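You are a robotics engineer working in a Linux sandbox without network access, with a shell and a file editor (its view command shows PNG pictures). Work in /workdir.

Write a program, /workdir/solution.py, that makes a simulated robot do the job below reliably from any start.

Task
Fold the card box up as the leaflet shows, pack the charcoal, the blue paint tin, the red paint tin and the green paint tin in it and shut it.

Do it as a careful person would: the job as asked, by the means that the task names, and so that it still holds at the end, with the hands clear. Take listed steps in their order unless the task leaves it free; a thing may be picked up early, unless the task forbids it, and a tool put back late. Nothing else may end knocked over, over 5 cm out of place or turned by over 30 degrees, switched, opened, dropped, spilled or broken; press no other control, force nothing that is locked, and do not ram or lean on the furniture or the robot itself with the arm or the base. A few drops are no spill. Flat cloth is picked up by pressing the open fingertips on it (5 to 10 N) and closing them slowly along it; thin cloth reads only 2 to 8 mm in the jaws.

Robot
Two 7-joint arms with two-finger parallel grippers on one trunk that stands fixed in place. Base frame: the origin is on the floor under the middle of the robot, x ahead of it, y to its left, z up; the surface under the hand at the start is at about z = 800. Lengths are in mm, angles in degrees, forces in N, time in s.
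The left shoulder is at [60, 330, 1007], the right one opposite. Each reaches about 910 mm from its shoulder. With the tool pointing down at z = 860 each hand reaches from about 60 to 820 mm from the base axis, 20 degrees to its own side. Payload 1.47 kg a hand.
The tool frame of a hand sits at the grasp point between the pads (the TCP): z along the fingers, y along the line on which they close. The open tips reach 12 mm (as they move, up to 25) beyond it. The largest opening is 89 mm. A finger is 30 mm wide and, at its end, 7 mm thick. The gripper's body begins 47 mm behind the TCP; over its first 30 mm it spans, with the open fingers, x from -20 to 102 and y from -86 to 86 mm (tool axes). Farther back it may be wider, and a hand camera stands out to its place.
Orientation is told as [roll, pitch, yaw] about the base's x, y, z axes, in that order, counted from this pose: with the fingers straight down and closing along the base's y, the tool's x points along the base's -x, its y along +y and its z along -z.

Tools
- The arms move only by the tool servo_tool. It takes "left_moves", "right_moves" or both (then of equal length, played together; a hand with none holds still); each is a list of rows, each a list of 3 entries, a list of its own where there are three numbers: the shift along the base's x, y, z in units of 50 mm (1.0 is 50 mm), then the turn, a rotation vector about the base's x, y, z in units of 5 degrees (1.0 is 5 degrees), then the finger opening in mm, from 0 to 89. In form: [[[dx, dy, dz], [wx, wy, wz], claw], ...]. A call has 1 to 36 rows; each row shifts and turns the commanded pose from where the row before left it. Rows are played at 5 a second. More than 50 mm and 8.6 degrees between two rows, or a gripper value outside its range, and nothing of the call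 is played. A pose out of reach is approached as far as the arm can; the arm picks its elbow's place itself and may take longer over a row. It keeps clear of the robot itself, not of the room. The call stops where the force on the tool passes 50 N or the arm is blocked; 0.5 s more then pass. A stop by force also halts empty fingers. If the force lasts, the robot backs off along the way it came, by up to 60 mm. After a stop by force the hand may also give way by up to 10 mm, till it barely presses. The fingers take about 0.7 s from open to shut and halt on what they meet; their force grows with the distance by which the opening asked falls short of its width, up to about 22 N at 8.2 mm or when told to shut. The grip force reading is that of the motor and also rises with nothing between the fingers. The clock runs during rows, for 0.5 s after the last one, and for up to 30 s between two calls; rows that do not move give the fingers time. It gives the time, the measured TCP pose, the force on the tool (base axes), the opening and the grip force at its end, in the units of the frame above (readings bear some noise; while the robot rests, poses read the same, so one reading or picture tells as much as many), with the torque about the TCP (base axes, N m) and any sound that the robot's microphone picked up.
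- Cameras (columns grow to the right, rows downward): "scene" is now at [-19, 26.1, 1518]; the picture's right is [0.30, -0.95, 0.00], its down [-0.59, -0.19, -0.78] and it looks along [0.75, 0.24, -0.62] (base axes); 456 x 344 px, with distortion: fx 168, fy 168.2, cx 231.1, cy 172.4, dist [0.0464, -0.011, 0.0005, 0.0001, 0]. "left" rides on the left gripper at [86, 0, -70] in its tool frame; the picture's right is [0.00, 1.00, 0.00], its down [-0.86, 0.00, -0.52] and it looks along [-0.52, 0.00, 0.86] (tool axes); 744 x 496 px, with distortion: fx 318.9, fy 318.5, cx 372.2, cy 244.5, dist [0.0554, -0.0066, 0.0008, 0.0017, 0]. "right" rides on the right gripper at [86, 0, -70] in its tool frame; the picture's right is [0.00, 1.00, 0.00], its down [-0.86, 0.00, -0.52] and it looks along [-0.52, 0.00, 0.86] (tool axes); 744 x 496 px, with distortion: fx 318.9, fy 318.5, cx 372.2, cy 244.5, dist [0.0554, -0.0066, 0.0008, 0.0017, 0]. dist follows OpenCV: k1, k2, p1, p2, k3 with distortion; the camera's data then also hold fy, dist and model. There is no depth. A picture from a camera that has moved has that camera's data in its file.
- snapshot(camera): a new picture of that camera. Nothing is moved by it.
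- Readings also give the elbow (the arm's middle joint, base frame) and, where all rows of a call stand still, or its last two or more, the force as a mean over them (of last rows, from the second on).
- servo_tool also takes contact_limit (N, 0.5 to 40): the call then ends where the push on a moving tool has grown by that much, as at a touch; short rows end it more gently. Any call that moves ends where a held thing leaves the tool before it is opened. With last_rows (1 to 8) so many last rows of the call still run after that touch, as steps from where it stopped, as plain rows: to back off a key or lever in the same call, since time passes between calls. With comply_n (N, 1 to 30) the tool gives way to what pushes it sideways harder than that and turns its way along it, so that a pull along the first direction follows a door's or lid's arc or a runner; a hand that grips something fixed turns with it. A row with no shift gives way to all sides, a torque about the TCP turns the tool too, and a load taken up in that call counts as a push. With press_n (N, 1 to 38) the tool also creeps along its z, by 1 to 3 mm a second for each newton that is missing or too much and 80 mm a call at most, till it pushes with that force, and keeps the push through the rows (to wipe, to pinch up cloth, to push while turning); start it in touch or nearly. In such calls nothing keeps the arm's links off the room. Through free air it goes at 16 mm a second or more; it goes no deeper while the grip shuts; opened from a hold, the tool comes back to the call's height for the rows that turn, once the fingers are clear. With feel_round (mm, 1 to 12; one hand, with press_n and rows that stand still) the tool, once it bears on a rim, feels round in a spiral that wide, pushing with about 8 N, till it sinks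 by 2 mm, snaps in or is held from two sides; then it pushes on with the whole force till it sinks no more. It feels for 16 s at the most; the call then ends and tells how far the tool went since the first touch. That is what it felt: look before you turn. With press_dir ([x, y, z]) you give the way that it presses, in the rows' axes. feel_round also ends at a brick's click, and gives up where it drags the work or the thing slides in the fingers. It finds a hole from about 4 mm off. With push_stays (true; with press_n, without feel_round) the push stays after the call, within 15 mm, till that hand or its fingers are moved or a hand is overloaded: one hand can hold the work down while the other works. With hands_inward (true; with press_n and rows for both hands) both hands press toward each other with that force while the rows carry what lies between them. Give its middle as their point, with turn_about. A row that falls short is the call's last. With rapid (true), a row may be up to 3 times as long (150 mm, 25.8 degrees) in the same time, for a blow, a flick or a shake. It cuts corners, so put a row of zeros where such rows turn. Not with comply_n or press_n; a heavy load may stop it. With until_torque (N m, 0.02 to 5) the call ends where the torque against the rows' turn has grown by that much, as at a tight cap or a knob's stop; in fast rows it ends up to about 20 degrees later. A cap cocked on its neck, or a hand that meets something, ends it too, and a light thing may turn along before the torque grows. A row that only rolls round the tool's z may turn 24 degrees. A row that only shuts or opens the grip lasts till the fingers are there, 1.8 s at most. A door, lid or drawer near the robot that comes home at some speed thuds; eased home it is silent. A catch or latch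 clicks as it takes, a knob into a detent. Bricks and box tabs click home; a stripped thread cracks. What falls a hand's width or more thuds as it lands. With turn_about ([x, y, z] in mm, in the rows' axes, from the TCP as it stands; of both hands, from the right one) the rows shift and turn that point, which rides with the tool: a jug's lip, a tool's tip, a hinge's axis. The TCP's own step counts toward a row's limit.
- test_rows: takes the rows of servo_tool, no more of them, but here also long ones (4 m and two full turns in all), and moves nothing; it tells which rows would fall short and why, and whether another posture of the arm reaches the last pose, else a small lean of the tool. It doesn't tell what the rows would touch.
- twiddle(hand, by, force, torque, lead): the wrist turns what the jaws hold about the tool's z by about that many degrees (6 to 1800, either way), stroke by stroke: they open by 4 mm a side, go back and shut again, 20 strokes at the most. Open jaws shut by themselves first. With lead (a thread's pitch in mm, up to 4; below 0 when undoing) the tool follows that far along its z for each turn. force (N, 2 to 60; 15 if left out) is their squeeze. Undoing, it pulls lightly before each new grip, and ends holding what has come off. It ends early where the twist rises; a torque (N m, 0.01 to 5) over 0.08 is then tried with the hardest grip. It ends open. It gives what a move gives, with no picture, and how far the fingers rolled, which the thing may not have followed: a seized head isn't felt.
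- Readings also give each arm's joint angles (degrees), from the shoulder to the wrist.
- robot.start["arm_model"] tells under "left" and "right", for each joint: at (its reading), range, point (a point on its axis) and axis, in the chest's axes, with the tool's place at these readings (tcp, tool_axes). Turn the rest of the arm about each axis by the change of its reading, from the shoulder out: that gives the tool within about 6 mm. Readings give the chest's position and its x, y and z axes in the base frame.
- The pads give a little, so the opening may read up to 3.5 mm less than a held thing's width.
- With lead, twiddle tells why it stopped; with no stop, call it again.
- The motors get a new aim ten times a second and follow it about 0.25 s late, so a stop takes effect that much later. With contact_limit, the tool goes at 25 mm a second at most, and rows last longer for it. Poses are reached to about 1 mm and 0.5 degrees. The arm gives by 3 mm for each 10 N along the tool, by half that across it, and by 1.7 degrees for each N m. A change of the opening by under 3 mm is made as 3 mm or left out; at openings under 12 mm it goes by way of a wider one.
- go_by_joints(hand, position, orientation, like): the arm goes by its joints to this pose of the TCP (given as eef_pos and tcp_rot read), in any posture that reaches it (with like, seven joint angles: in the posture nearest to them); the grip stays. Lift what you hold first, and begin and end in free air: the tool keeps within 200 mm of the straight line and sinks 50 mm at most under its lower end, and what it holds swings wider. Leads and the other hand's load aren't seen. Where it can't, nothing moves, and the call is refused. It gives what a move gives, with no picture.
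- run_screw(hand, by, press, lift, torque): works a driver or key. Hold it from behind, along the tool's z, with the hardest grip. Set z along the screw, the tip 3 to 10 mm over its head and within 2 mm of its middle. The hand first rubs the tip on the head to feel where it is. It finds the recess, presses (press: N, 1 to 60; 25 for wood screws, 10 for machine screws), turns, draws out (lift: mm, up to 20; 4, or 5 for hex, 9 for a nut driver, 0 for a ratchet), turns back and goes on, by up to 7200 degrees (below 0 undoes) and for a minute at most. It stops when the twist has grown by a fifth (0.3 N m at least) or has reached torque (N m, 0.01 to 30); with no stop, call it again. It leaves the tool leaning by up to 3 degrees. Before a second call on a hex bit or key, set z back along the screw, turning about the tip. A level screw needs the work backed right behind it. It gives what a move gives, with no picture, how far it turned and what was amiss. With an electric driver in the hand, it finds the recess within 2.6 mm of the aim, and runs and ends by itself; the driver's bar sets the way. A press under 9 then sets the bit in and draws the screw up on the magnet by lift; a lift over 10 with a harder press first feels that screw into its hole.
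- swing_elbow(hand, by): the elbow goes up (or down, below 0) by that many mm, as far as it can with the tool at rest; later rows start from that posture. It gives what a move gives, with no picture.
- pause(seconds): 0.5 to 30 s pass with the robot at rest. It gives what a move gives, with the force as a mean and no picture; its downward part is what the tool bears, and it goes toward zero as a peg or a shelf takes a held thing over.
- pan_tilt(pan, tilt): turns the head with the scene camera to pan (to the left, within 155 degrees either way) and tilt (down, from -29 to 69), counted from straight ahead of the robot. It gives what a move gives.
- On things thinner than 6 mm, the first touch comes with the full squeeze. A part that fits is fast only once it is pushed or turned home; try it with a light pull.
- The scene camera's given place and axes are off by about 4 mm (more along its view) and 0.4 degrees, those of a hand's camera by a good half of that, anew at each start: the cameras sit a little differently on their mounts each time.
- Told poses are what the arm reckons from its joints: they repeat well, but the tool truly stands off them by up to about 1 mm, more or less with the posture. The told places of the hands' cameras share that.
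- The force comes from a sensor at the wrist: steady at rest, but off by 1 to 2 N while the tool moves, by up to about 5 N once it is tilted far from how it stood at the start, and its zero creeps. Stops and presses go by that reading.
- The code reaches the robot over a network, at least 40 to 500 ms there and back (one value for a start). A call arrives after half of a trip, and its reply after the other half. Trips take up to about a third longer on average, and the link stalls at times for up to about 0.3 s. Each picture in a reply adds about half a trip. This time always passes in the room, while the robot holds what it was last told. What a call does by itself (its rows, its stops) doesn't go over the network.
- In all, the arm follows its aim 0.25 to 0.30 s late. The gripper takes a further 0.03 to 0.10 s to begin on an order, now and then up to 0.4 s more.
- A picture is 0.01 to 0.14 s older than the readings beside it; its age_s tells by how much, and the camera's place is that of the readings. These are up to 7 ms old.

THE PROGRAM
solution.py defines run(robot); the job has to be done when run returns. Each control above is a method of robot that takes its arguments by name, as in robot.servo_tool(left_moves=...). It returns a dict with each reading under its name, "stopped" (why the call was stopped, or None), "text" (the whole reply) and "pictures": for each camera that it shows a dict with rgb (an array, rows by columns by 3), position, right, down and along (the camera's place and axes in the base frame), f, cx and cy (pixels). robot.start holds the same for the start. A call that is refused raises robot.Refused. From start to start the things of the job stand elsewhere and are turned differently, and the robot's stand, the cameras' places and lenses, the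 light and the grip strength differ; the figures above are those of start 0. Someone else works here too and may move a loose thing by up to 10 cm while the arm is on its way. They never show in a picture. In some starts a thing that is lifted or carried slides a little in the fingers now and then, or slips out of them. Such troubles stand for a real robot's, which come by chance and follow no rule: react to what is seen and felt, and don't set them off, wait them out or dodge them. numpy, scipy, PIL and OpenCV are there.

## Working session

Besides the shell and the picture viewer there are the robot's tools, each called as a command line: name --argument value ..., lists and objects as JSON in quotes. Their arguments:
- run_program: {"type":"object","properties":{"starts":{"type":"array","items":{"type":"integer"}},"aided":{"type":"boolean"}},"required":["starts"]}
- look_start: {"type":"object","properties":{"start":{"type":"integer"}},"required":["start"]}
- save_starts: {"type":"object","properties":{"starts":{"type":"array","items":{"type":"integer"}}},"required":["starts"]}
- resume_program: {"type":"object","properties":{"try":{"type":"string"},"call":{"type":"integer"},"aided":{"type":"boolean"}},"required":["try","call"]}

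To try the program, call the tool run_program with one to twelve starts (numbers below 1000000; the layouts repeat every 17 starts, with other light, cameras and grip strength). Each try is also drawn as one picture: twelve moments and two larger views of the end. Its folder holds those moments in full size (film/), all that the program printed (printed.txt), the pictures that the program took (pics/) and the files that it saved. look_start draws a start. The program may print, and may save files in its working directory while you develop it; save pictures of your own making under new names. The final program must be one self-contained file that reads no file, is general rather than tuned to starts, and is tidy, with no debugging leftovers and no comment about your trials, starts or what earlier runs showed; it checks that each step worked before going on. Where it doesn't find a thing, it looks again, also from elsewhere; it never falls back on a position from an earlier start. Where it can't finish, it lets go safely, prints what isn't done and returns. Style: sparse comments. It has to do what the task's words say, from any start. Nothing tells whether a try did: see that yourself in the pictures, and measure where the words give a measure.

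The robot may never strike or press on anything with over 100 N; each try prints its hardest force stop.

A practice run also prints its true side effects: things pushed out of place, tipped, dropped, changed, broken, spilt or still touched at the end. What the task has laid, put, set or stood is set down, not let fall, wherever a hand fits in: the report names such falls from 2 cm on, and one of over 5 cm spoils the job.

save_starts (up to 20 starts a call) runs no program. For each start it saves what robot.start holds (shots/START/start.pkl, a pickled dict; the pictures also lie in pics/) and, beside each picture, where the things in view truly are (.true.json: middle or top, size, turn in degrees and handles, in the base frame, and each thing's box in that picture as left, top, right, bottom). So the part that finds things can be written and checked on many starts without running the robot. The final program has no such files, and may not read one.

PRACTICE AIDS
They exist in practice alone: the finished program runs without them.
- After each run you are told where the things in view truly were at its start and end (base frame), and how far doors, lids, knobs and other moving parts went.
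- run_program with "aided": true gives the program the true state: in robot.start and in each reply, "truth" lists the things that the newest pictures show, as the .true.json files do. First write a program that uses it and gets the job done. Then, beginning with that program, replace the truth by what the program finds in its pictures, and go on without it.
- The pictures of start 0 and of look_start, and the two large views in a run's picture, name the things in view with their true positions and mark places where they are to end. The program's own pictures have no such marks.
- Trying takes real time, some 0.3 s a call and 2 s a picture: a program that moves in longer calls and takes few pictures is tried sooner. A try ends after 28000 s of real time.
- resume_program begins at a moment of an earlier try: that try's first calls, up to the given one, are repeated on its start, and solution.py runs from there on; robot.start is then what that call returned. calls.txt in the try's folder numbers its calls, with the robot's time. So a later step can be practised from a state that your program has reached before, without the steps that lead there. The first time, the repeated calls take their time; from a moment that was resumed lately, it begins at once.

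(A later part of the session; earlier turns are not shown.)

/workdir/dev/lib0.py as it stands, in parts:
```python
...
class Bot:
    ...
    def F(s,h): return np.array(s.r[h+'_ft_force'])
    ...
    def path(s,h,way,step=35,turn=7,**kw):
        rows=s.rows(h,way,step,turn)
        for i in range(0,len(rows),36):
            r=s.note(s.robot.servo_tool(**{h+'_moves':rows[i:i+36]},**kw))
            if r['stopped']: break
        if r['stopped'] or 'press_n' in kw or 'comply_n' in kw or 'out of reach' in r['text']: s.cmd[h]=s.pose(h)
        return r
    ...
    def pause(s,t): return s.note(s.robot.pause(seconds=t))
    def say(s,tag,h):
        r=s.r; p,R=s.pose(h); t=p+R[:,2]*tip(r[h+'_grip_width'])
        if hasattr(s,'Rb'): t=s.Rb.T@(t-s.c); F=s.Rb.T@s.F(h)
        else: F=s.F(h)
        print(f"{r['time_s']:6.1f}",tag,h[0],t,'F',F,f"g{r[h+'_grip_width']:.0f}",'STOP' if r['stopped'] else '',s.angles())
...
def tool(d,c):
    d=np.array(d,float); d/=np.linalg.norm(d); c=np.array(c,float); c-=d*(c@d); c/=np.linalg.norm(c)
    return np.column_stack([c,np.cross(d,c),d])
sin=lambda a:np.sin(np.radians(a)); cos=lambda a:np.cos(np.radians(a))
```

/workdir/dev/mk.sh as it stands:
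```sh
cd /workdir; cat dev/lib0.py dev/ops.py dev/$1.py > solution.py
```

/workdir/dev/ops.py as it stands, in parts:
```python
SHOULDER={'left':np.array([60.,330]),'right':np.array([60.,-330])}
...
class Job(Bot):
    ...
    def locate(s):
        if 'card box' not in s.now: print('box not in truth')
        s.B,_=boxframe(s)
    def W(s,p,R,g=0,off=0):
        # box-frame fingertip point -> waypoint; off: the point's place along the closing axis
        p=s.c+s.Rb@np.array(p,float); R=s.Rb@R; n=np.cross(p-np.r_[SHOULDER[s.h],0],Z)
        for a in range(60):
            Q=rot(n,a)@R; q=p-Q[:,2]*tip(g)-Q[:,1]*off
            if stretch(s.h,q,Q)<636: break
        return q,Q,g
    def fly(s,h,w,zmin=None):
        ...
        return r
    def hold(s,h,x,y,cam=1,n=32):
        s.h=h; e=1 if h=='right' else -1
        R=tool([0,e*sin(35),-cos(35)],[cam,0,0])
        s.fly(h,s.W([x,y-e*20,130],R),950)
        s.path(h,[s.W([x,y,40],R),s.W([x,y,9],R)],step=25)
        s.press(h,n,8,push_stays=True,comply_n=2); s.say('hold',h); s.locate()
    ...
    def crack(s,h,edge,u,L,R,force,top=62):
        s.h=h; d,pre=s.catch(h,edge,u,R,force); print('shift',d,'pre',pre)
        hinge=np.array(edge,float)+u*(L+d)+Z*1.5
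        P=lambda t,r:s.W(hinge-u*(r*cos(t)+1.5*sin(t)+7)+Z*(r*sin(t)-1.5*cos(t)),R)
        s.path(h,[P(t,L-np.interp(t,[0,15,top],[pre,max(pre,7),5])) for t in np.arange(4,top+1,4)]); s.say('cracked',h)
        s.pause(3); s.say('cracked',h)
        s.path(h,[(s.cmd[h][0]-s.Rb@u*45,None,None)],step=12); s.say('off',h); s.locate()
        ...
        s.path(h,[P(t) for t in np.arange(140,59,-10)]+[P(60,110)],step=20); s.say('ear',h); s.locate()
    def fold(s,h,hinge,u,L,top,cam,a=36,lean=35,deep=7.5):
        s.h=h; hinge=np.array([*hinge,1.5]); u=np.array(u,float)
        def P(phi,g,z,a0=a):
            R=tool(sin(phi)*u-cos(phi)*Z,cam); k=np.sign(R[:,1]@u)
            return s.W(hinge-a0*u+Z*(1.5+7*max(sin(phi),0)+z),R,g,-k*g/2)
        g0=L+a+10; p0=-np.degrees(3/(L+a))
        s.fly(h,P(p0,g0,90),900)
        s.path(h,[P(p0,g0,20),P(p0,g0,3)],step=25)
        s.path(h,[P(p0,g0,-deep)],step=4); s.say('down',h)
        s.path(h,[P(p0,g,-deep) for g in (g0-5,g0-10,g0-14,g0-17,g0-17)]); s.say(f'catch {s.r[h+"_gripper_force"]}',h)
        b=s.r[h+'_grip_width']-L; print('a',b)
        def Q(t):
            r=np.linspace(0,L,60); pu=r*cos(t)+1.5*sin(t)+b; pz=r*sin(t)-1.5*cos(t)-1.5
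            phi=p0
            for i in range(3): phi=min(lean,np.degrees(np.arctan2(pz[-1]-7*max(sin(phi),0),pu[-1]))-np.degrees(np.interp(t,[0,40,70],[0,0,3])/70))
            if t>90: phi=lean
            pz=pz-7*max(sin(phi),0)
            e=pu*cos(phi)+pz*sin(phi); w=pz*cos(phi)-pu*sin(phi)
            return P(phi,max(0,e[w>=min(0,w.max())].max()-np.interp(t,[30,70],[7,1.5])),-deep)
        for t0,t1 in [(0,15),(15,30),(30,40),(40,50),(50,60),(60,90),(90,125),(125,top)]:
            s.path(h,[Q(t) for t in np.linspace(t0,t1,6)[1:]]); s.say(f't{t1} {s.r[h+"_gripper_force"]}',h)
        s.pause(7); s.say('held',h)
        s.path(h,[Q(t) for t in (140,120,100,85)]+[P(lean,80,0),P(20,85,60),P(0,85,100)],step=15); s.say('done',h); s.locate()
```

```bash
cd /workdir
python3 - <<'E'
s=open('dev/ops.py').read()
s=s[:s.index("    def fold(")]
s+='''    def cop(s,h,u,f0,t0):
        f=s.F(h)-f0; t=np.array(s.r[h+'_torque'])*1000-t0; U=s.Rb@u
        return (t@np.cross(U,Z)-13*(f@U))/max(f[2],1)
    def fold(s,h,hinge,u,L,top,cam,a=40,lean=25,p0=-1.4):
        s.h=h; hinge=np.array([*hinge,1.5]); u=np.array(u,float)
        back=s.Rb.T@np.r_[SHOULDER[h]-(s.c+s.Rb@hinge)[:2],0]; back/=np.linalg.norm(back)
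        def P(phi,g,z):
            R=tool(sin(phi)*u-cos(phi)*Z,cam); k=np.sign(R[:,1]@u)
            return s.W(hinge-a*u+Z*(1.5+5*max(sin(phi),0)+z)-0.4*min(z,0)*back,R,g,-k*g/2)
        g=min(89,L+a+6); gf=lambda:f' gf {s.r[h+"_gripper_force"]} cop {s.cop(h,u,f0,t0):.0f}'
        s.fly(h,P(p0,g,90),900)
        s.path(h,[P(p0,g,20),P(p0,g,3)],step=25); f0=s.F(h); t0=np.array(s.r[h+'_torque'])*1000
        s.path(h,[P(p0,g,-8)],step=4); s.say('down'+gf(),h)
        g=L+a
        for i in range(5):
            g-=4; s.path(h,[P(p0,g,-8)]); s.say('catch'+gf(),h)
            if s.r[h+'_gripper_force']>13: break
        b=s.r[h+'_grip_width']-L; print('a',b)
        def Q(t,over,squeeze,z):
            r=np.linspace(0,L,60); pu=r*cos(t)+1.5*sin(t)+b; pz=r*sin(t)-1.5*cos(t)-1.5
            phi=min(lean,np.degrees(np.arctan2(pz[-1]-over,pu[-1]))*0.93) if t<90 else lean
            pz=pz-5*max(sin(phi),0)
            e=pu*cos(phi)+pz*sin(phi); w=pz*cos(phi)-pu*sin(phi)
            return P(phi,max(0,e[w>=min(0,w.max())].max()-squeeze),z)
        for t0_,t1 in [(0,15),(15,30),(30,45),(45,60)]:
            s.path(h,[Q(t,-1,6.5,-7) for t in np.linspace(t0_,t1,4)[1:]]); s.say(f't{t1}'+gf(),h)
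        s.pause(2)
        s.path(h,[P(22,L+b+4,-2),P(2,L+b+4,-1)]); s.say('rest'+gf(),h)
        for t0_,t1 in [(20,45),(45,60),(60,90),(90,125),(125,top)]:
            s.path(h,[Q(t,10,np.interp(t,[50,80],[3,1.5]),-3) for t in np.linspace(t0_,t1,6)[1:]]); s.say(f't{t1}'+gf(),h)
        s.pause(7); s.say('held',h)
        s.path(h,[Q(t,10,0,0) for t in (140,120,100,85)]+[P(lean,75,3),P(15,75,60),P(0,75,100)],step=15); s.say('done',h); s.locate()
'''
open('dev/ops.py','w').write(s)
E
cat > dev/e6.py <<'E'
def run(robot):
    s=Job(robot); h='left'
    s.fold(h,(87,228),X,41,155,Y)
    s.fold(h,(-87,228),-X,41,155,Y)
    s.fold(h,(0,286),Y,41,155,X)
E
sh dev/mk.sh e6; cat > dev/p.sh <<'E'
cd /workdir; d=$(ls -d runs/* | tail -1); echo $d; sed -E 's/ (lbe|rbe|lfe|rfe|ls|rs|fw|iw|wt)=[-0-9]+//g' $d/printed.txt | cut -c1-${1:-130}
E
```

```text
(no output)
```

resume_program --try "runs/034_start5" --call 125 --aided true

```text
start 5: the program ran to its end; ended at 424 s after 55 calls; force stops 0; side effects: none; picture: runs/038_start5/film.png
truly, at the start (base frame, mm): card box middle [488.0, 195.0, 801.0], turned -1.0 degrees; charcoal middle [533.0, -293.0, 819.0], turned -12.0 degrees; card box inside top [488.0, 197.0, 803.0], turned -1.0 degrees; blue paint tin middle [551.0, -91.0, 819.0], turned -25.0 degrees; red paint tin middle [602.0, -169.0, 819.0], turned -10.0 degrees; green paint tin middle [519.0, -211.0, 819.0], turned 5.0 degrees; card box left side middle [371.0, 198.0, 801.0], turned to 0.0 degrees (shut 90.0, open 0.0); card box left front ear middle [368.0, 90.0, 801.0], turned to -0.0 degrees (shut 90.0, open 0.0); goods board middle [559.0, -197.0, 804.0], turned -15.0 degrees; card box front wall middle [485.0, 88.0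, 801.0], turned to -0.0 degrees (shut 90.0, open 0.0); card box wall top middle [485.0, 59.0, 801.0], turned to -0.0 degrees (shut 90.0, open 0.0); card box left back ear middle [374.0, 305.0, 801.0], turned to 0.0 degrees (shut 90.0, open 0.0); card box inner wall middle [484.0, 31.0, 801.0], turned to -0.0 degrees (shut 90.0, open 0.0); card box back wall middle [491.0, 302.0, 801.0], turned to -0.0 degrees (shut 90.0, open 0.0); card box right side middle [605.0, 192.0, 801.0], turned to 0.0 degrees (shut 90.0, open 0.0); card box right front ear middle [602.0, 85.0, 801.0], turned to -0.0 degrees (shut 90.0, open 0.0)
truly, at the end (base frame, mm): card box middle [481.0, 169.0, 802.0], turned -2.0 degrees; charcoal middle [533.0, -293.0, 819.0], turned -12.0 degrees; card box inside top [481.0, 170.0, 803.0], turned -2.0 degrees; blue paint tin middle [551.0, -91.0, 819.0], turned -25.0 degrees; red paint tin middle [602.0, -169.0, 819.0], turned -10.0 degrees; green paint tin middle [519.0, -211.0, 819.0], turned 5.0 degrees; card box lid flap middle [492.0, 475.0, 807.0], turned to 14.3 degrees (shut 90.0, open 0.0); card box lid middle [488.0, 378.0, 801.0], turned to 0.0 degrees (shut 90.0, open 0.0); card box left lid wing middle [382.0, 385.0, 806.0], turned to 12.0 degrees (shut 90.0, open 0.0); card box right lid wing middle [595.0, 377.0, 802.0], turned to 0.1 degrees (shut 90.0, open 0.0); card box back wall middle [485.0, 276.0, 802.0], turned to -0.0 degrees (shut 90.0, open 0.0); goods board middle [559.0, -197.0, 804.0], turned -15.0 degrees; card box right back ear middle [547.0, 247.0, 827.0], turned to 86.3 degrees (shut 90.0, open 0.0); card box left back ear middle [421.0, 250.0, 827.0], turned to 87.1 degrees (shut 90.0, open 0.0); card box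 wall top middle [479.0, 90.0, 853.0], turned to 80.9 degrees (shut 90.0, open 0.0); card box front wall middle [479.0, 87.0, 827.0], turned to 89.5 degrees (shut 90.0, open 0.0)
truly, parts that move: card box left side turns from 90 (shut) to 0 (open) degrees: 0 at the start, 0 to 90.1 on the way, 90.1 at the end; card box left front ear turns from 90 (shut) to 0 (open) degrees: -0 at the start, -0 to 89.6 on the way, 89.6 at the end; card box front wall turns from 90 (shut) to 0 (open) degrees: -0 at the start, -0 to 89.5 on the way, 89.5 at the end; card box wall top turns from 90 (shut) to 0 (open) degrees: -0 at the start, -0 to 80.9 on the way, 80.9 at the end; card box left back ear turns from 90 (shut) to 0 (open) degrees: 0 at the start, 0 to 87.3 on the way, 87.1 at the end; card box inner wall turns from 90 (shut) to 0 (open) degrees: -0 at the start, -0 to 98.2 on the way, 98.2 at the end; card box back wall turns from 90 (shut) to 0 (open) degrees: -0 at the start, -0.1 to -0 on the way, -0 at the end; card box right side turns from 90 (shut) to 0 (open) degrees: 0 at the start, 0 to 90 on the way, 90 at the end
  6. ] F [-1.3  0.9  1.7] g18  lbe=87 llw*=12 ls=90 rbe=86 rs=90 wt=81 box 480 189 802 -1 t0
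 382.4 held l [-56.7 227.4   6. ] F [-1.   0.8  1.8] g18  lbe=87 llw*=12 ls=90 rbe=86 rs=90 wt=81 box 480 189 802 -1 t0
 385.5 done l [-84.3 228.  102.1] F [-0.5  0.3  0.1] g76  fw=90 lbe=87 llw*=12 ls=90 rbe=86 wt=81 box 483 188 802 -2 t0
 391.7 down gf 5.0 cop -5 l [  0.4 288.8   3. ] F [-4.2 -1.3 21.9] g89  fw=90 iw=98 lbe=87 llw*=12 rbe=86 wt=81 box 483 188 802 -2 t0
 393.1 catch gf 16.4 cop -28 l [  0.6 288.1   3.3] F [-1.1  5.2 17.5] g82  fw=90 iw=98 lbe=87 llw*=12 rbe=86 wt=81 box 483 189 802 -2 t0
a 40.5
 394.9 t15 gf 13.4 cop -44 l [  1.2 285.8   7.8] F [-0.1  5.6 15.2] g78  fw=90 iw=98 lbe=87 llw*=12 lf=12 rbe=86 wt=81 box 483 185 802 -2 t0
 396.7 t30 gf 13.7 cop -39 l [  1.5 283.8  12.6] F [-1.   5.8 16.9] g75  fw=90 iw=98 lbe=87 llw*=12 lf=26 rbe=86 wt=81 box 483 185 802 -2 t0
   STOPPED: stopped in row 3 (left hand): the held thing left the tool; the commanded pose is now the measured one
 399.1 t45 gf 0.0 cop -30 l [ -0.7 277.2  10.4] F [-0.9  0.7  2.8] g68 STOP fw=90 iw=98 lbe=87 llw*=12 lf=14 rbe=86 wt=81 box 481 179 802 -2 t0
 400.4 t60 gf 0.0 cop -33 l [ -2.9 273.2  11.8] F [0.5 1.2 2.5] g65  fw=90 iw=98 lbe=87 llw*=12 lf=14 rbe=86 wt=81 box 481 178 802 -2 t0
 404.5 rest gf 1.8 cop -41 l [ -0.1 288.9   4.4] F [-1.9 -0.3  4.1] g86  fw=90 iw=98 lbe=87 llw*=12 lf=14 rbe=86 wt=81 box 482 177 802 -2 t0
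 406.2 t45 gf 2.0 cop -68 l [  0.  281.2   9.5] F [1.  1.4 3.4] g72  fw=90 iw=98 lbe=87 llw*=12 lf=24 rbe=86 wt=81 box 481 178 802 -2 t0
   STOPPED: stopped in row 5 (left hand): the held thing left the tool; the commanded pose is now the measured one
 407.7 t60 gf 0.0 cop -32 l [ -0.5 276.8  12. ] F [-0.7  1.4  2.3] g67 STOP fw=90 iw=98 lbe=87 llw*=12 lf=14 rbe=86 wt=81 box 481 176 802 -2 t0
 409.4 t90 gf 0.2 cop -64 l [ -1.1 269.8  13.8] F [-0.2  1.6  2.5] g52  fw=90 iw=98 lbe=87 llw*=12 lf=14 rbe=86 wt=81 box 481 175 801 -2 t0
 411.1 t125 gf 0.0 cop -37 l [ -1.1 260.    9.5] F [-0.5  1.5  2.9] g32  fw=90 iw=98 lbe=87 llw*=12 lf=14 rbe=86 wt=81 box 481 175 802 -2 t0
 412.8 t155 gf 0.0 cop -15 l [ -1.  254.3   7. ] F [-0.2  1.3  2.5] g18  fw=90 lbe=87 llw*=12 lf=14 rbe=86 rs=90 wt=81 box 481 175 802 -2 t0
 420.4 held l [ -1.  254.3   7.1] F [-0.2  1.4  2.6] g18  fw=90 lbe=87 llw*=12 lf=14 rbe=86 rs=90 wt=81 box 481 175 802 -2 t0
 423.5 done l [  0.3 283.2 103. ] F [-0.4  0.2 -0.1] g75  fw=90 iw=98 lbe=87 llw*=12 lf=14 rbe=86 wt=81 box 481 169 802 -2 t0
```

```bash
sh /workdir/dev/p.sh | head -34
```

```text
runs/038_start5
 314.1 down gf 5.6 cop -28 l [ 90.2 228.6   1.2] F [-0.1  0.7  9.9] g89  box 486 195 802 -2 t0
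 314.9 catch gf 10.6 cop -47 l [ 87.3 228.2   1.6] F [ 3.8 -0.1  9.3] g80  box 484 194 802 -2 t0
 316.0 catch gf 6.8 cop -40 l [ 85.6 228.5   1.8] F [ 3.6 -0.1  8.7] g75  box 480 194 802 -2 t0
 317.4 catch gf 6.8 cop -36 l [ 84.  228.6   2.1] F [3.6 0.6 9.5] g71  box 477 194 802 -2 t0
 318.8 catch gf 7.1 cop -38 l [ 81.1 228.3   1.8] F [3.7 0.3 9.9] g67  box 474 193 802 -1 t0
 320.2 catch gf 5.8 cop -40 l [ 79.4 228.4   1.9] F [ 3.1  0.4 10.4] g63  box 470 193 802 -1 t0
a 21.9
   STOPPED: stopped in row 3 (left hand): the held thing left the tool; the commanded pose is now the measured one
 322.1 t15 gf 0.1 cop -56 l [ 72.3 228.7   5.2] F [ 0.2 -0.2  2.3] g55 STOP box 468 193 802 -1 t0
 323.4 t30 gf 0.2 cop -15 l [ 69.5 228.6   5. ] F [-1.4  1.   3.1] g54  box 471 193 802 -1 t0
 324.6 t45 gf 0.0 cop -19 l [ 67.  227.6   8.3] F [ 0.3 -0.4  2.6] g52  box 471 192 802 -1 t0
 326.0 t60 gf 0.1 cop -31 l [ 65.2 227.6   7.1] F [ 0.7 -0.6  2.1] g46  box 471 192 802 -1 t0
 330.1 rest gf 0.5 cop -50 l [ 80.  228.7   2.8] F [-0.1 -0.7  2.7] g67  box 472 193 802 -1 t0
 331.8 t45 gf 0.0 cop -39 l [ 72.2 228.7   8.6] F [-0.   0.3  2.4] g55  box 472 192 802 -1 t0
 333.5 t60 gf 0.1 cop -58 l [ 68.8 228.1  11.9] F [ 0.5 -0.4  2. ] g50  box 472 192 802 -1 t0
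 335.2 t90 gf 0.0 cop -8 l [ 62.  228.1   8.6] F [-0.1 -0.4  2.4] g36  box 473 192 802 -1 t0
 337.2 t125 gf 0.1 cop -11 l [ 52.8 228.    4.5] F [ 0.3 -0.5  2.2] g18  box 473 192 802 -1 t0
 339.6 t155 gf 0.1 cop -14 l [ 48.9 227.7   3.3] F [-1.1 -0.8  3.8] g8  box 473 191 802 -1 t0
 347.3 held l [ 49.  227.7   3.3] F [-1.1 -0.8  3.6] g8  box 473 191 802 -1 t0
 350.6 done l [ 83.4 228.1 101.2] F [-0.4  0.3 -0.2] g75  box 471 191 802 0 t0
 355.0 down gf 7.7 cop 13 l [-90.3 228.4   1.9] F [-3.6  0.6 19.6] g90  box 471 191 802 0 t0
 356.4 catch gf 13.6 cop 6 l [-87.8 228.4   2. ] F [-7.3  0.8 20.8] g81  box 472 191 802 0 t0
a 40.099999999999994
 357.6 t15 gf 16.3 cop -52 l [-84.3 228.    6.3] F [-7.2  2.6 16.2] g79  llw*=11 box 476 191 802 0 t0
 359.4 t30 gf 13.3 cop -47 l [-81.9 227.8  10.4] F [-4.5  0.5 15.6] g76  llw*=22 box 478 191 802 0 t0
 360.7 t45 gf 2.1 cop -18 l [-78.2 227.8  11.2] F [2.4 1.5 4.5] g68  llw*=11 box 478 191 802 0 t0
 362.0 t60 gf 0.0 cop -38 l [-78.  227.5  10.6] F [-0.7  1.   1.8] g63  llw*=11 box 475 191 802 0 t0
 366.1 rest gf 1.6 cop -64 l [-89.6 227.7   3.2] F [-0.6  0.7  2.7] g86  llw*=11 box 476 189 802 0 t0
 367.8 t45 gf 6.5 cop -46 l [-82.3 227.3   9.9] F [-3.7  1.3  7.9] g73  llw*=29 box 478 189 802 0 t0
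   STOPPED: stopped in row 5 (left hand): the held thing left the tool; the commanded pose is now the measured one
 369.8 t60 gf 0.1 cop -36 l [-78.4 227.7  13.3] F [-0.8  1.1  1.4] g66 STOP llw*=12 box 480 189 802 -1 t0
 371.4 t90 gf 0.1 cop -40 l [-71.9 227.7  12.8] F [-1.6  0.9  1.5] g52  llw*=12 box 479 189 802 -1 t0
 373.1 t125 gf 0.0 cop -36 l [-61.9 227.8   8.6] F [-1.6  1.   1.4] g31  llw*=12 box 480 189 802 -1 t0
```

```bash
cd /workdir; python3 - <<'E'
s=open('dev/ops.py').read()
i=s.index("        s.path(h,[P(p0,g,-8)],step=4); s.say('down'")
s=s[:i]+'''        deep=0
        for i in range(3):
            fz=s.F(h)[2]-f0[2]
            if fz>20: break
            deep+=8 if i==0 else min(8,(23-fz)*deep/max(fz,4))
            s.path(h,[P(p0,g,-deep)],step=4); s.say(f'down {deep:.0f}'+gf(),h)
        g=L+a
        for i in range(3):
            g-=4; s.path(h,[P(p0,g,-deep)]); s.say('catch'+gf(),h)
            if s.r[h+'_gripper_force']>12: break
        b=s.r[h+'_grip_width']-L; print('a',b)
        def Q(t,over,squeeze,z):
            r=np.linspace(0,L,60); pu=r*cos(t)+1.5*sin(t)+b; pz=r*sin(t)-1.5*cos(t)-1.5
            phi=min(lean,np.degrees(np.arctan2(pz[-1]-over,pu[-1]))*0.93) if t<90 else lean
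            pz=pz-5*max(sin(phi),0)
            e=pu*cos(phi)+pz*sin(phi); w=pz*cos(phi)-pu*sin(phi)
            return P(phi,max(0,e[w>=min(0,w.max())].max()-squeeze),z)
        s.path(h,[Q(t,-1,6,-deep) for t in np.linspace(0,36,7)[1:]]); s.say('crack'+gf(),h)
        s.pause(2); s.say('crack'+gf(),h)
        s.path(h,[P(15,L+b+5,-2),P(p0,L+b+5,-1),P(p0,L+b+5,-deep),P(p0,L+b-2,-deep),P(p0,L+b-7,-deep)]); s.say('again'+gf(),h)
        for t0_,t1 in [(12,45),(45,70),(70,90),(90,125),(125,top)]:
            s.path(h,[Q(t,8,np.interp(t,[50,80],[7,1.5]),-deep*np.interp(t,[50,80],[1,0.4])) for t in np.linspace(t0_,t1,6)[1:]]); s.say(f't{t1}'+gf(),h)
        s.pause(7); s.say('held',h)
        s.path(h,[Q(t,10,0,0) for t in (140,120,100,85)]+[P(lean,75,3),P(15,75,60),P(0,75,100)],step=15); s.say('done',h); s.locate()
'''
open('dev/ops.py','w').write(s)
E
sh dev/mk.sh e6
```

```text
(no output)
```

resume_program --try "runs/034_start5" --call 125 --aided true

```text
start 5: the program ran to its end; ended at 415 s after 44 calls; force stops 0; side effects: none; picture: runs/039_start5/film.png
truly, at the start (base frame, mm): card box middle [488.0, 195.0, 801.0], turned -1.0 degrees; charcoal middle [533.0, -293.0, 819.0], turned -12.0 degrees; card box inside top [488.0, 197.0, 803.0], turned -1.0 degrees; blue paint tin middle [551.0, -91.0, 819.0], turned -25.0 degrees; red paint tin middle [602.0, -169.0, 819.0], turned -10.0 degrees; green paint tin middle [519.0, -211.0, 819.0], turned 5.0 degrees; card box left side middle [371.0, 198.0, 801.0], turned to 0.0 degrees (shut 90.0, open 0.0); card box left front ear middle [368.0, 90.0, 801.0], turned to -0.0 degrees (shut 90.0, open 0.0); goods board middle [559.0, -197.0, 804.0], turned -15.0 degrees; card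 box front wall middle [485.0, 88.0, 801.0], turned to -0.0 degrees (shut 90.0, open 0.0); card box wall top middle [485.0, 59.0, 801.0], turned to -0.0 degrees (shut 90.0, open 0.0); card box left back ear middle [374.0, 305.0, 801.0], turned to 0.0 degrees (shut 90.0, open 0.0); card box inner wall middle [484.0, 31.0, 801.0], turned to -0.0 degrees (shut 90.0, open 0.0); card box back wall middle [491.0, 302.0, 801.0], turned to -0.0 degrees (shut 90.0, open 0.0); card box right side middle [605.0, 192.0, 801.0], turned to 0.0 degrees (shut 90.0, open 0.0); card box right front ear middle [602.0, 85.0, 801.0], turned to -0.0 degrees (shut 90.0, open 0.0)
truly, at the end (base frame, mm): card box middle [478.0, 161.0, 802.0], turned -3.0 degrees; charcoal middle [533.0, -293.0, 819.0], turned -12.0 degrees; card box inside top [478.0, 162.0, 803.0], turned -3.0 degrees; blue paint tin middle [551.0, -91.0, 819.0], turned -25.0 degrees; red paint tin middle [602.0, -169.0, 819.0], turned -10.0 degrees; green paint tin middle [519.0, -211.0, 819.0], turned 5.0 degrees; card box lid flap middle [496.0, 466.0, 806.0], turned to 10.9 degrees (shut 90.0, open 0.0); card box lid middle [490.0, 369.0, 801.0], turned to 0.0 degrees (shut 90.0, open 0.0); card box right lid wing middle [597.0, 367.0, 806.0], turned to 11.8 degrees (shut 90.0, open 0.0); card box left lid wing middle [385.0, 379.0, 808.0], turned to 19.8 degrees (shut 90.0, open 0.0); card box back wall middle [485.0, 268.0, 802.0], turned to -0.0 degrees (shut 90.0, open 0.0); goods board middle [559.0, -197.0, 804.0], turned -15.0 degrees; card box wall top middle [474.0, 82.0, 853.0], turned to 80.9 degrees (shut 90.0, open 0.0); card box right back ear middle [546.0, 237.0, 827.0], turned to 86.2 degrees (shut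 90.0, open 0.0); card box left back ear middle [420.0, 244.0, 827.0], turned to 86.9 degrees (shut 90.0, open 0.0); card box front wall middle [474.0, 79.0, 827.0], turned to 89.5 degrees (shut 90.0, open 0.0)
truly, parts that move: card box left side turns from 90 (shut) to 0 (open) degrees: 0 at the start, 0 to 90.1 on the way, 90.1 at the end; card box left front ear turns from 90 (shut) to 0 (open) degrees: -0 at the start, -0 to 89.6 on the way, 89.6 at the end; card box front wall turns from 90 (shut) to 0 (open) degrees: -0 at the start, -0 to 89.5 on the way, 89.5 at the end; card box wall top turns from 90 (shut) to 0 (open) degrees: -0 at the start, -0 to 80.9 on the way, 80.9 at the end; card box left back ear turns from 90 (shut) to 0 (open) degrees: 0 at the start, 0 to 87.3 on the way, 86.9 at the end; card box inner wall turns from 90 (shut) to 0 (open) degrees: -0 at the start, -0 to 98.2 on the way, 98.2 at the end; card box back wall turns from 90 (shut) to 0 (open) degrees: -0 at the start, -0.1 to -0 on the way, -0 at the end; card box right side turns from 90 (shut) to 0 (open) degrees: 0 at the start, 0 to 90 on the way, 90 at the end
 g52 STOP fw=90 lbe=87 llw*=20 ls=90 rbe=86 wt=81 box 481 189 802 -2 t0
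 364.4 t125 gf 0.1 cop 15 l [-62.7 227.6   9. ] F [-1.6  1.2  1.3] g31  fw=90 lbe=87 llw*=20 ls=90 rbe=86 wt=81 box 481 189 802 -2 t0
 366.1 t155 gf 0.1 cop -0 l [-56.4 227.5   6.7] F [-1.5  1.   1.9] g18  fw=90 lbe=87 llw*=20 ls=90 rbe=86 wt=81 box 481 189 802 -2 t0
 373.7 held l [-56.4 227.5   6.7] F [-1.3  1.1  1.4] g18  fw=90 lbe=87 llw*=20 ls=90 rbe=86 wt=81 box 481 189 802 -2 t0
 376.8 done l [-84.3 227.9 103. ] F [-0.7 -0.1 -0.2] g75  fw=90 lbe=87 llw*=20 ls=90 rbe=86 wt=81 box 484 188 802 -3 t0
 383.7 down 8 gf 7.4 cop 0 l [ -0.4 288.    3.1] F [-2.6 -0.2 17.9] g90  fw=90 iw=98 lbe=87 llw*=20 rbe=86 wt=81 box 484 188 802 -3 t0
 384.6 down 10 gf 7.8 cop -0 l [ -0.5 288.1   3.1] F [-3.6 -0.6 23.2] g90  fw=90 iw=98 lbe=87 llw*=20 rbe=86 wt=81 box 484 188 802 -3 t0
 386.0 catch gf 16.0 cop -24 l [ -0.2 287.5   3.1] F [ 0.4  6.8 18.7] g82  fw=90 iw=98 lbe=87 llw*=20 rbe=86 wt=81 box 484 188 802 -3 t0
a 41.099999999999994
   STOPPED: stopped in row 6 (left hand): the held thing left the tool; the commanded pose is now the measured one
 389.1 crack gf 0.7 cop -63 l [ -3.1 277.3   5.5] F [-0.2  1.   2.6] g72 STOP fw=90 iw=98 lbe=87 llw*=20 lf=10 rbe=86 wt=81 box 482 183 802 -3 t0
 391.7 crack gf 0.0 cop -60 l [ -3.1 277.2   5.3] F [-0.1  1.1  2.6] g72  fw=90 iw=98 lbe=87 llw*=20 lf=10 rbe=86 wt=81 box 482 183 802 -3 t0
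 394.3 again gf 10.2 cop 11 l [  0.2 286.9   2.7] F [-1.1  4.1 19.3] g79  fw=90 iw=98 lbe=87 llw*=20 lf=10 rbe=86 wt=81 box 483 184 802 -3 t0
 396.5 t45 gf 3.2 cop -52 l [ -2.6 279.2   4.5] F [0.6 2.  4.5] g69  fw=90 iw=98 lbe=87 llw*=20 lf=19 rbe=86 wt=81 box 480 172 802 -3 t0
 398.2 t70 gf 0.1 cop -59 l [ -1.7 273.7  12.4] F [0.1 0.9 2.4] g63  fw=90 iw=98 lbe=87 llw*=20 lf=11 rbe=86 wt=81 box 478 165 802 -3 t0
 400.4 t90 gf 0.3 cop -58 l [ -1.2 268.7  12.4] F [-0.4 -0.3  3.5] g54  fw=90 iw=98 lbe=87 llw*=20 lf=11 rbe=86 wt=81 box 478 165 802 -3 t0
 402.1 t125 gf 0.0 cop -65 l [ -1.2 260.    8. ] F [0.1 1.6 2.6] g32  fw=90 iw=98 lbe=87 llw*=20 lf=11 rbe=86 wt=81 box 478 166 802 -3 t0
 403.8 t155 gf 0.1 cop -50 l [ -1.5 254.2   5.1] F [-0.3  1.7  2.6] g19  fw=90 iw=98 lbe=87 llw*=20 lf=11 rbe=86 wt=81 box 478 166 802 -3 t0
 411.4 held l [ -1.4 253.9   5.1] F [-0.2  1.6  2.6] g19  fw=90 iw=98 lbe=87 llw*=20 lf=11 rbe=86 wt=81 box 478 166 802 -3 t0
 414.6 done l [ -0.  282.9 102. ] F [-0.3  0.1  0. ] g75  fw=90 iw=98 lbe=87 llw*=20 lf=11 rbe=86 wt=81 box 478 161 802 -3 t0
```

```bash
sh /workdir/dev/p.sh | head -30
```

```text
runs/039_start5
 314.1 down 8 gf 5.6 cop -28 l [ 90.2 228.6   1.2] F [-0.1  0.7  9.9] g89  box 486 195 802 -2 t0
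 315.3 down 16 gf 7.7 cop -14 l [ 89.8 228.6   1.1] F [-1.9 -0.6 22.3] g90  box 486 195 802 -2 t0
 316.2 catch gf 22.0 cop -45 l [ 87.7 228.5   1.6] F [ 7.5  0.7 19.2] g83  box 485 195 802 -2 t0
a 42.2
   STOPPED: stopped in row 6 (left hand): the held thing left the tool; the commanded pose is now the measured one
 319.2 crack gf 0.2 cop -37 l [ 76.9 228.1   1.1] F [-0.2 -0.4  2.7] g73 STOP box 483 193 802 -2 t0
 321.9 crack gf 0.1 cop -27 l [ 76.5 228.2   0.6] F [ 0.1 -0.2  2.4] g73  box 483 193 802 -2 t0
 324.5 again gf 13.5 cop 3 l [ 86.9 228.    0.5] F [ 3.9 -0.1 20.2] g80  box 485 194 802 -2 t0
 326.7 t45 gf 3.5 cop -32 l [ 75.9 227.   -1.8] F [1.7 0.2 5.1] g72  box 468 193 802 -1 t0
 328.4 t70 gf 0.0 cop -30 l [ 72.8 227.1   8.3] F [-0.6 -0.4  3.6] g63  box 464 193 802 -1 t0
 330.0 t90 gf 0.0 cop -14 l [ 68.7 227.6   9.7] F [ 0.2 -0.1  2.1] g55  box 464 193 802 0 t0
 331.7 t125 gf 0.0 cop -20 l [ 58.8 227.7   5.4] F [ 0.1 -0.7  2.9] g34  box 464 192 802 0 t0
 333.4 t155 gf 0.0 cop -7 l [ 52.9 227.5   2.1] F [ 0.4 -0.4  2.3] g20  box 464 192 802 0 t0
 341.0 held l [ 52.9 227.5   2.2] F [ 0.3 -0.5  2.6] g20  box 464 192 802 0 t0
 344.2 done l [ 83.3 228.1 101.7] F [-0.4  0.3 -0.1] g75  box 463 192 802 1 t0
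 348.7 down 8 gf 8.4 cop 15 l [-90.8 228.1   1.8] F [-3.5  1.1 20.3] g90  box 463 192 802 1 t0
 350.1 catch gf 14.8 cop 7 l [-88.  228.3   2.2] F [-6.8  0.9 20.9] g81  box 463 192 802 1 t0
a 39.8
 351.9 crack gf 16.8 cop -29 l [-81.5 227.7  12.8] F [-7.6  0.3 21.2] g75  llw*=29 box 467 192 802 1 t0
 354.6 crack gf 0.8 cop -31 l [-82.7 227.1   6. ] F [1.  0.5 3.6] g71  llw*=10 box 465 192 802 1 t0
 356.6 again gf 13.2 cop 20 l [-87.5 228.1   1.9] F [-8.4  2.3 23. ] g78  llw*=10 box 465 192 802 1 t0
 359.0 t45 gf 16.7 cop -33 l [-81.  227.7  10.7] F [-7.7  0.3 20.5] g71  llw*=35 box 469 192 802 0 t0
 361.2 t70 gf 1.0 cop -76 l [-77.1 227.6  11.8] F [-1.5  1.6  1.7] g62  llw*=37 box 475 191 802 -1 t0
   STOPPED: stopped in row 5 (left hand): the held thing left the tool; the commanded pose is now the measured one
 362.7 t90 gf 0.1 cop 17 l [-72.2 227.2  11. ] F [-1.1  0.8  1.6] g52 STOP llw*=20 box 481 189 802 -2 t0
 364.4 t125 gf 0.1 cop 15 l [-62.7 227.6   9. ] F [-1.6  1.2  1.3] g31  llw*=20 box 481 189 802 -2 t0
 366.1 t155 gf 0.1 cop -0 l [-56.4 227.5   6.7] F [-1.5  1.   1.9] g18  llw*=20 box 481 189 802 -2 t0
 373.7 held l [-56.4 227.5   6.7] F [-1.3  1.1  1.4] g18  llw*=20 box 481 189 802 -2 t0
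 376.8 done l [-84.3 227.9 103. ] F [-0.7 -0.1 -0.2] g75  llw*=20 box 484 188 802 -3 t0
```

```bash
cd /workdir
python3 - <<'E'
s=open('dev/ops.py').read()
s=s[:s.index("    def cop(")]
s=s.replace("def hold(s,h,x,y,cam=1,n=32):","def hold(s,h,x,y,cam=1,n=32,lean=35):").replace("R=tool([0,e*sin(35),-cos(35)],[cam,0,0])","R=tool([0,e*sin(lean),-cos(lean)],[cam,0,0])")
s+='''    def panel(s,h,hinge,u,L,top,cam,force=14):
        s.h=h; R=tool(-Z,cam); u=np.array(u,float); H=np.array([*hinge,0.])
        s.crack(h,H+u*L,-u,L,R,force)
        P=lambda x,z:s.W(H+u*(x+7)+Z*z,R); k=L/51; r=L-9
        arc=lambda t,r=r:P(r*cos(t)+1.5*sin(t),1.5+r*sin(t)-1.5*cos(t))
        s.path(h,[P(L+15,30),P(L+11,5),P(L+1,5)],step=15)
        s.path(h,[P(45.5*k,11*k),P(33.5*k,22*k),P(18.5*k,32*k)]+[arc(t,np.interp(t,[90,130],[r-3,r])) for t in np.r_[90:top:6,top]],step=6); s.say('over',h)
        s.pause(7); s.say('held',h)
        s.path(h,[arc(t) for t in np.arange(top-10,89,-15)]+[P(L-5,L-9),P(L-5,110)],step=20); s.say('side',h); s.locate()
'''
open('dev/ops.py','w').write(s)
E
cat > dev/e6.py <<'E'
def run(robot):
    s=Job(robot); h='left'
    s.h=h; s.fly(h,s.W([0,350,200],tool(-Z,Y)))
    s.hold('right',0,200,lean=45)
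    s.panel(h,(87,245),X,41,155,Y)
    s.panel(h,(-87,245),-X,41,155,Y)
    s.panel(h,(0,286),Y,41,140,Y*0+X)
E
sh dev/mk.sh e6
```

```text
(no output)
```

resume_program --try "runs/034_start5" --call 125 --aided true

```text
start 5: the program ran to its end; ended at 426 s after 42 calls; force stops 0; side effects: paint parcel lid is still touched; picture: runs/040_start5/film.png
truly, at the start (base frame, mm): card box middle [488.0, 195.0, 801.0], turned -1.0 degrees; charcoal middle [533.0, -293.0, 819.0], turned -12.0 degrees; card box inside top [488.0, 197.0, 803.0], turned -1.0 degrees; blue paint tin middle [551.0, -91.0, 819.0], turned -25.0 degrees; red paint tin middle [602.0, -169.0, 819.0], turned -10.0 degrees; green paint tin middle [519.0, -211.0, 819.0], turned 5.0 degrees; card box left side middle [371.0, 198.0, 801.0], turned to 0.0 degrees (shut 90.0, open 0.0); card box left front ear middle [368.0, 90.0, 801.0], turned to -0.0 degrees (shut 90.0, open 0.0); goods board middle [559.0, -197.0, 804.0], turned -15.0 degrees; card box front wall middle [485.0, 88.0, 801.0], turned to -0.0 degrees (shut 90.0, open 0.0); card box wall top middle [485.0, 59.0, 801.0], turned to -0.0 degrees (shut 90.0, open 0.0); card box left back ear middle [374.0, 305.0, 801.0], turned to 0.0 degrees (shut 90.0, open 0.0); card box inner wall middle [484.0, 31.0, 801.0], turned to -0.0 degrees (shut 90.0, open 0.0); card box back wall middle [491.0, 302.0, 801.0], turned to -0.0 degrees (shut 90.0, open 0.0); card box right side middle [605.0, 192.0, 801.0], turned to 0.0 degrees (shut 90.0, open 0.0); card box right front ear middle [602.0, 85.0, 801.0], turned to -0.0 degrees (shut 90.0, open 0.0)
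truly, at the end (base frame, mm): card box middle [489.0, 198.0, 802.0], turned -3.0 degrees; charcoal middle [533.0, -293.0, 819.0], turned -12.0 degrees; card box inside top [489.0, 200.0, 803.0], turned -3.0 degrees; blue paint tin middle [551.0, -91.0, 819.0], turned -25.0 degrees; red paint tin middle [602.0, -169.0, 819.0], turned -10.0 degrees; green paint tin middle [519.0, -211.0, 819.0], turned 5.0 degrees; card box lid middle [499.0, 407.0, 801.0], turned to 0.0 degrees (shut 90.0, open 0.0); card box back wall middle [494.0, 305.0, 801.0], turned to -0.0 degrees (shut 90.0, open 0.0); card box left lid wing middle [412.0, 414.0, 821.0], turned to 88.2 degrees (shut 90.0, open 0.0); card box right lid wing middle [587.0, 406.0, 821.0], turned to 88.2 degrees (shut 90.0, open 0.0); card box lid flap middle [503.0, 487.0, 822.0], turned to 80.3 degrees (shut 90.0, open 0.0); card box left back ear middle [430.0, 280.0, 827.0], turned to 87.3 degrees (shut 90.0, open 0.0); card box right back ear middle [556.0, 275.0, 827.0], turned to 86.5 degrees (shut 90.0, open 0.0); card box left side middle [398.0, 202.0, 827.0], turned to 90.1 degrees (shut 90.0, open 0.0); card box right side middle [581.0, 194.0, 827.0], turned to 90.0 degrees (shut 90.0, open 0.0); card box inner wall middle [486.0, 123.0, 828.0], turned to 98.2 degrees (shut 90.0, open 0.0)
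truly, parts that move: card box left side turns from 90 (shut) to 0 (open) degrees: 0 at the start, 0 to 90.1 on the way, 90.1 at the end; card box left front ear turns from 90 (shut) to 0 (open) degrees: -0 at the start, -0 to 89.6 on the way, 89.6 at the end; card box front wall turns from 90 (shut) to 0 (open) degrees: -0 at the start, -0 to 89.5 on the way, 89.5 at the end; card box wall top turns from 90 (shut) to 0 (open) degrees: -0 at the start, -0 to 80.9 on the way, 80.9 at the end; card box left back ear turns from 90 (shut) to 0 (open) degrees: 0 at the start, 0 to 87.3 on the way, 87.3 at the end; card box inner wall turns from 90 (shut) to 0 (open) degrees: -0 at the start, -0 to 98.2 on the way, 98.2 at the end; card box back wall turns from 90 (shut) to 0 (open) degrees: -0 at the start, -0 to -0 on the way, -0 at the end; card box right side turns from 90 (shut) to 0 (open) degrees: 0 at the start, 0 to 90 on the way, 90 at the end
s=90 rbe=86 rs=90 wt=81 box 488 198 802 -2 t0
 364.2 edge l [-134.2  244.9    0.8] F [-17.8   1.3  12.2] g0  iw=98 lbe=87 ls=90 rbe=86 rs=90 wt=81 box 488 198 802 -2 t0
shift 1.272273062307363 pre 6.41072508428442
 367.8 cracked l [-117.   245.4   32.7] F [-12.5   2.9   6.8] g0  iw=98 lbe=87 llw*=49 ls=90 rbe=86 rs=90 wt=81 box 489 198 802 -2 t0
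 371.5 cracked l [-116.5  245.3   33.1] F [-11.9   2.9   7.4] g0  iw=98 lbe=87 llw*=50 ls=90 rbe=86 rs=90 wt=81 box 489 198 802 -2 t0
 373.0 off l [-157.4  244.6   31.6] F [-0.6  0.2 -0.4] g0  iw=98 lbe=87 llw*=25 ls=90 rbe=86 rs=90 wt=81 box 489 198 802 -2 t0
 379.5 over l [-66.8 244.7  16.5] F [-4.2  0.2  2.6] g0  iw=98 lbe=87 llw*=149 ls=90 rbe=86 rs=90 wt=81 box 489 198 802 -3 t0
 387.2 held l [-66.6 244.7  16.3] F [-4.   0.2  2.3] g0  iw=98 lbe=87 llw*=149 ls=90 rbe=86 rs=90 wt=81 box 489 198 802 -3 t0
 390.0 side l [-130.3  244.7  110.4] F [-0.5  0.1  0.3] g0  iw=98 lbe=87 llw*=88 ls=90 rbe=86 rs=90 wt=81 box 489 198 802 -3 t0
   STOPPED: stopped in row 5 (left hand): the force on the tool changed by as much as was asked; the commanded pose now lies on the row's line, as far along as the tool got
 396.7 table l [ -0.2 341.9   0.4] F [0.2 0.8 1.5] g0 STOP iw=98 lbe=87 llw*=88 ls=90 rbe=86 rs=90 wt=81 box 489 198 802 -3 t0
 398.4 edge l [ -0.  334.2   0.2] F [0.3 3.8 2.9] g0  iw=98 lbe=87 llw*=88 ls=90 rbe=86 rs=90 wt=81 box 489 198 802 -3 t0
 399.6 edge l [ -0.1 333.7   0.2] F [1.8 9.8 0.6] g0  iw=98 lbe=87 llw*=88 ls=90 rbe=86 rs=90 wt=81 box 489 198 802 -3 t0
 400.7 edge l [ -0.3 332.6   0.9] F [ 2.1 14.7  0. ] g0  iw=98 lbe=87 llw*=88 ls=90 lf=1 rbe=86 rs=90 wt=81 box 489 198 802 -3 t0
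shift 1.7597755166781326 pre 7.659041930112426
 404.4 cracked l [ -0.1 315.7  34.6] F [-0.7  8.3  5.2] g0  iw=98 lbe=87 llw*=88 ls=90 lf=54 rbe=86 rs=90 wt=81 box 489 198 802 -3 t0
 408.1 cracked l [ -0.1 315.4  34.7] F [-0.5  8.3  6.1] g0  iw=98 lbe=87 llw*=88 ls=90 lf=54 rbe=86 rs=90 wt=81 box 489 198 802 -3 t0
 409.5 off l [ -0.1 354.6  31.5] F [-0.5  0.1  0. ] g0  iw=98 lbe=87 llw*=88 ls=90 lf=28 rbe=86 rs=90 wt=81 box 489 198 802 -3 t0
 415.7 over l [ -0.1 269.6  23.3] F [-1.7  2.9  1.2] g0  iw=98 lbe=87 llw*=88 ls=90 lf=136 rbe=86 rs=90 wt=81 box 489 198 802 -3 t0
 423.3 held l [  0.4 269.3  23.4] F [1.  2.1 1.2] g0  iw=98 lbe=87 llw*=88 ls=90 lf=136 rbe=86 rs=90 wt=81 box 489 198 802 -3 t0
 426.0 side l [  0.5 328.2 110. ] F [-0.5  0.4 -0.1] g0  iw=98 lbe=87 llw*=88 ls=90 lf=80 rbe=86 rs=90 wt=81 box 489 198 802 -3 t0
```

```bash
sh /workdir/dev/p.sh | head -30
```

```text
runs/040_start5
   resync right [ 1.6 -0.8  1.9] [0.1 0.2 0.1]
 320.7 hold r [  0.4 202.9   7.5] F [-1.7 -3.3 29.6] g0  box 488 198 801 -2 t0
   STOPPED: stopped in row 7 (left hand): the force on the tool changed by as much as was asked; the commanded pose now lies on th
 326.8 table l [141.3 245.   -0.3] F [-0.   0.7  1.1] g0 STOP box 488 198 802 -2 t0
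 328.3 edge l [136.2 245.3   0.3] F [ 8.4  1.1 -0.1] g0  box 488 198 802 -2 t0
 329.4 edge l [135.6 245.4   1.8] F [13.1  1.6  0.3] g0  box 488 198 802 -2 t0
shift -0.11919380299070781 pre 6.428949326238519
 333.1 cracked l [117.3 245.4  35.4] F [6.9 0.6 2.8] g0  box 488 198 802 -2 t0
 336.7 cracked l [117.1 245.4  35.5] F [6.3 0.4 3. ] g0  box 488 198 802 -2 t0
 338.2 off l [157.4 245.1  32. ] F [-0.4  0.5  0. ] g0  box 488 198 802 -2 t0
 344.7 over l [ 66.5 245.2  18.6] F [ 2.1 -0.8  2.7] g0  box 488 198 802 -2 t0
 352.4 held l [ 66.1 245.3  18.2] F [ 1.9 -0.8  2.3] g0  box 488 198 802 -2 t0
 356.0 side l [130.1 244.9 109. ] F [-0.6 -0.   0. ] g0  box 488 198 802 -2 t0
   STOPPED: stopped in row 4 (left hand): the force on the tool changed by as much as was asked; the commanded pose now lies on th
 361.4 table l [-141.3  245.1    0.9] F [-0.9  0.8  2.5] g0 STOP box 488 198 802 -2 t0
 362.9 edge l [-135.6  244.9    0.7] F [-9.6  1.3  8.1] g0  box 488 198 802 -2 t0
 364.2 edge l [-134.2  244.9    0.8] F [-17.8   1.3  12.2] g0  box 488 198 802 -2 t0
shift 1.272273062307363 pre 6.41072508428442
 367.8 cracked l [-117.   245.4   32.7] F [-12.5   2.9   6.8] g0  llw*=49 box 489 198 802 -2 t0
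 371.5 cracked l [-116.5  245.3   33.1] F [-11.9   2.9   7.4] g0  llw*=50 box 489 198 802 -2 t0
 373.0 off l [-157.4  244.6   31.6] F [-0.6  0.2 -0.4] g0  llw*=25 box 489 198 802 -2 t0
 379.5 over l [-66.8 244.7  16.5] F [-4.2  0.2  2.6] g0  llw*=149 box 489 198 802 -3 t0
 387.2 held l [-66.6 244.7  16.3] F [-4.   0.2  2.3] g0  llw*=149 box 489 198 802 -3 t0
 390.0 side l [-130.3  244.7  110.4] F [-0.5  0.1  0.3] g0  llw*=88 box 489 198 802 -3 t0
   STOPPED: stopped in row 5 (left hand): the force on the tool changed by as much as was asked; the commanded pose now lies on th
 396.7 table l [ -0.2 341.9   0.4] F [0.2 0.8 1.5] g0 STOP llw*=88 box 489 198 802 -3 t0
 398.4 edge l [ -0.  334.2   0.2] F [0.3 3.8 2.9] g0  llw*=88 box 489 198 802 -3 t0
 399.6 edge l [ -0.1 333.7   0.2] F [1.8 9.8 0.6] g0  llw*=88 box 489 198 802 -3 t0
 400.7 edge l [ -0.3 332.6   0.9] F [ 2.1 14.7  0. ] g0  llw*=88 lf=1 box 489 198 802 -3 t0
```

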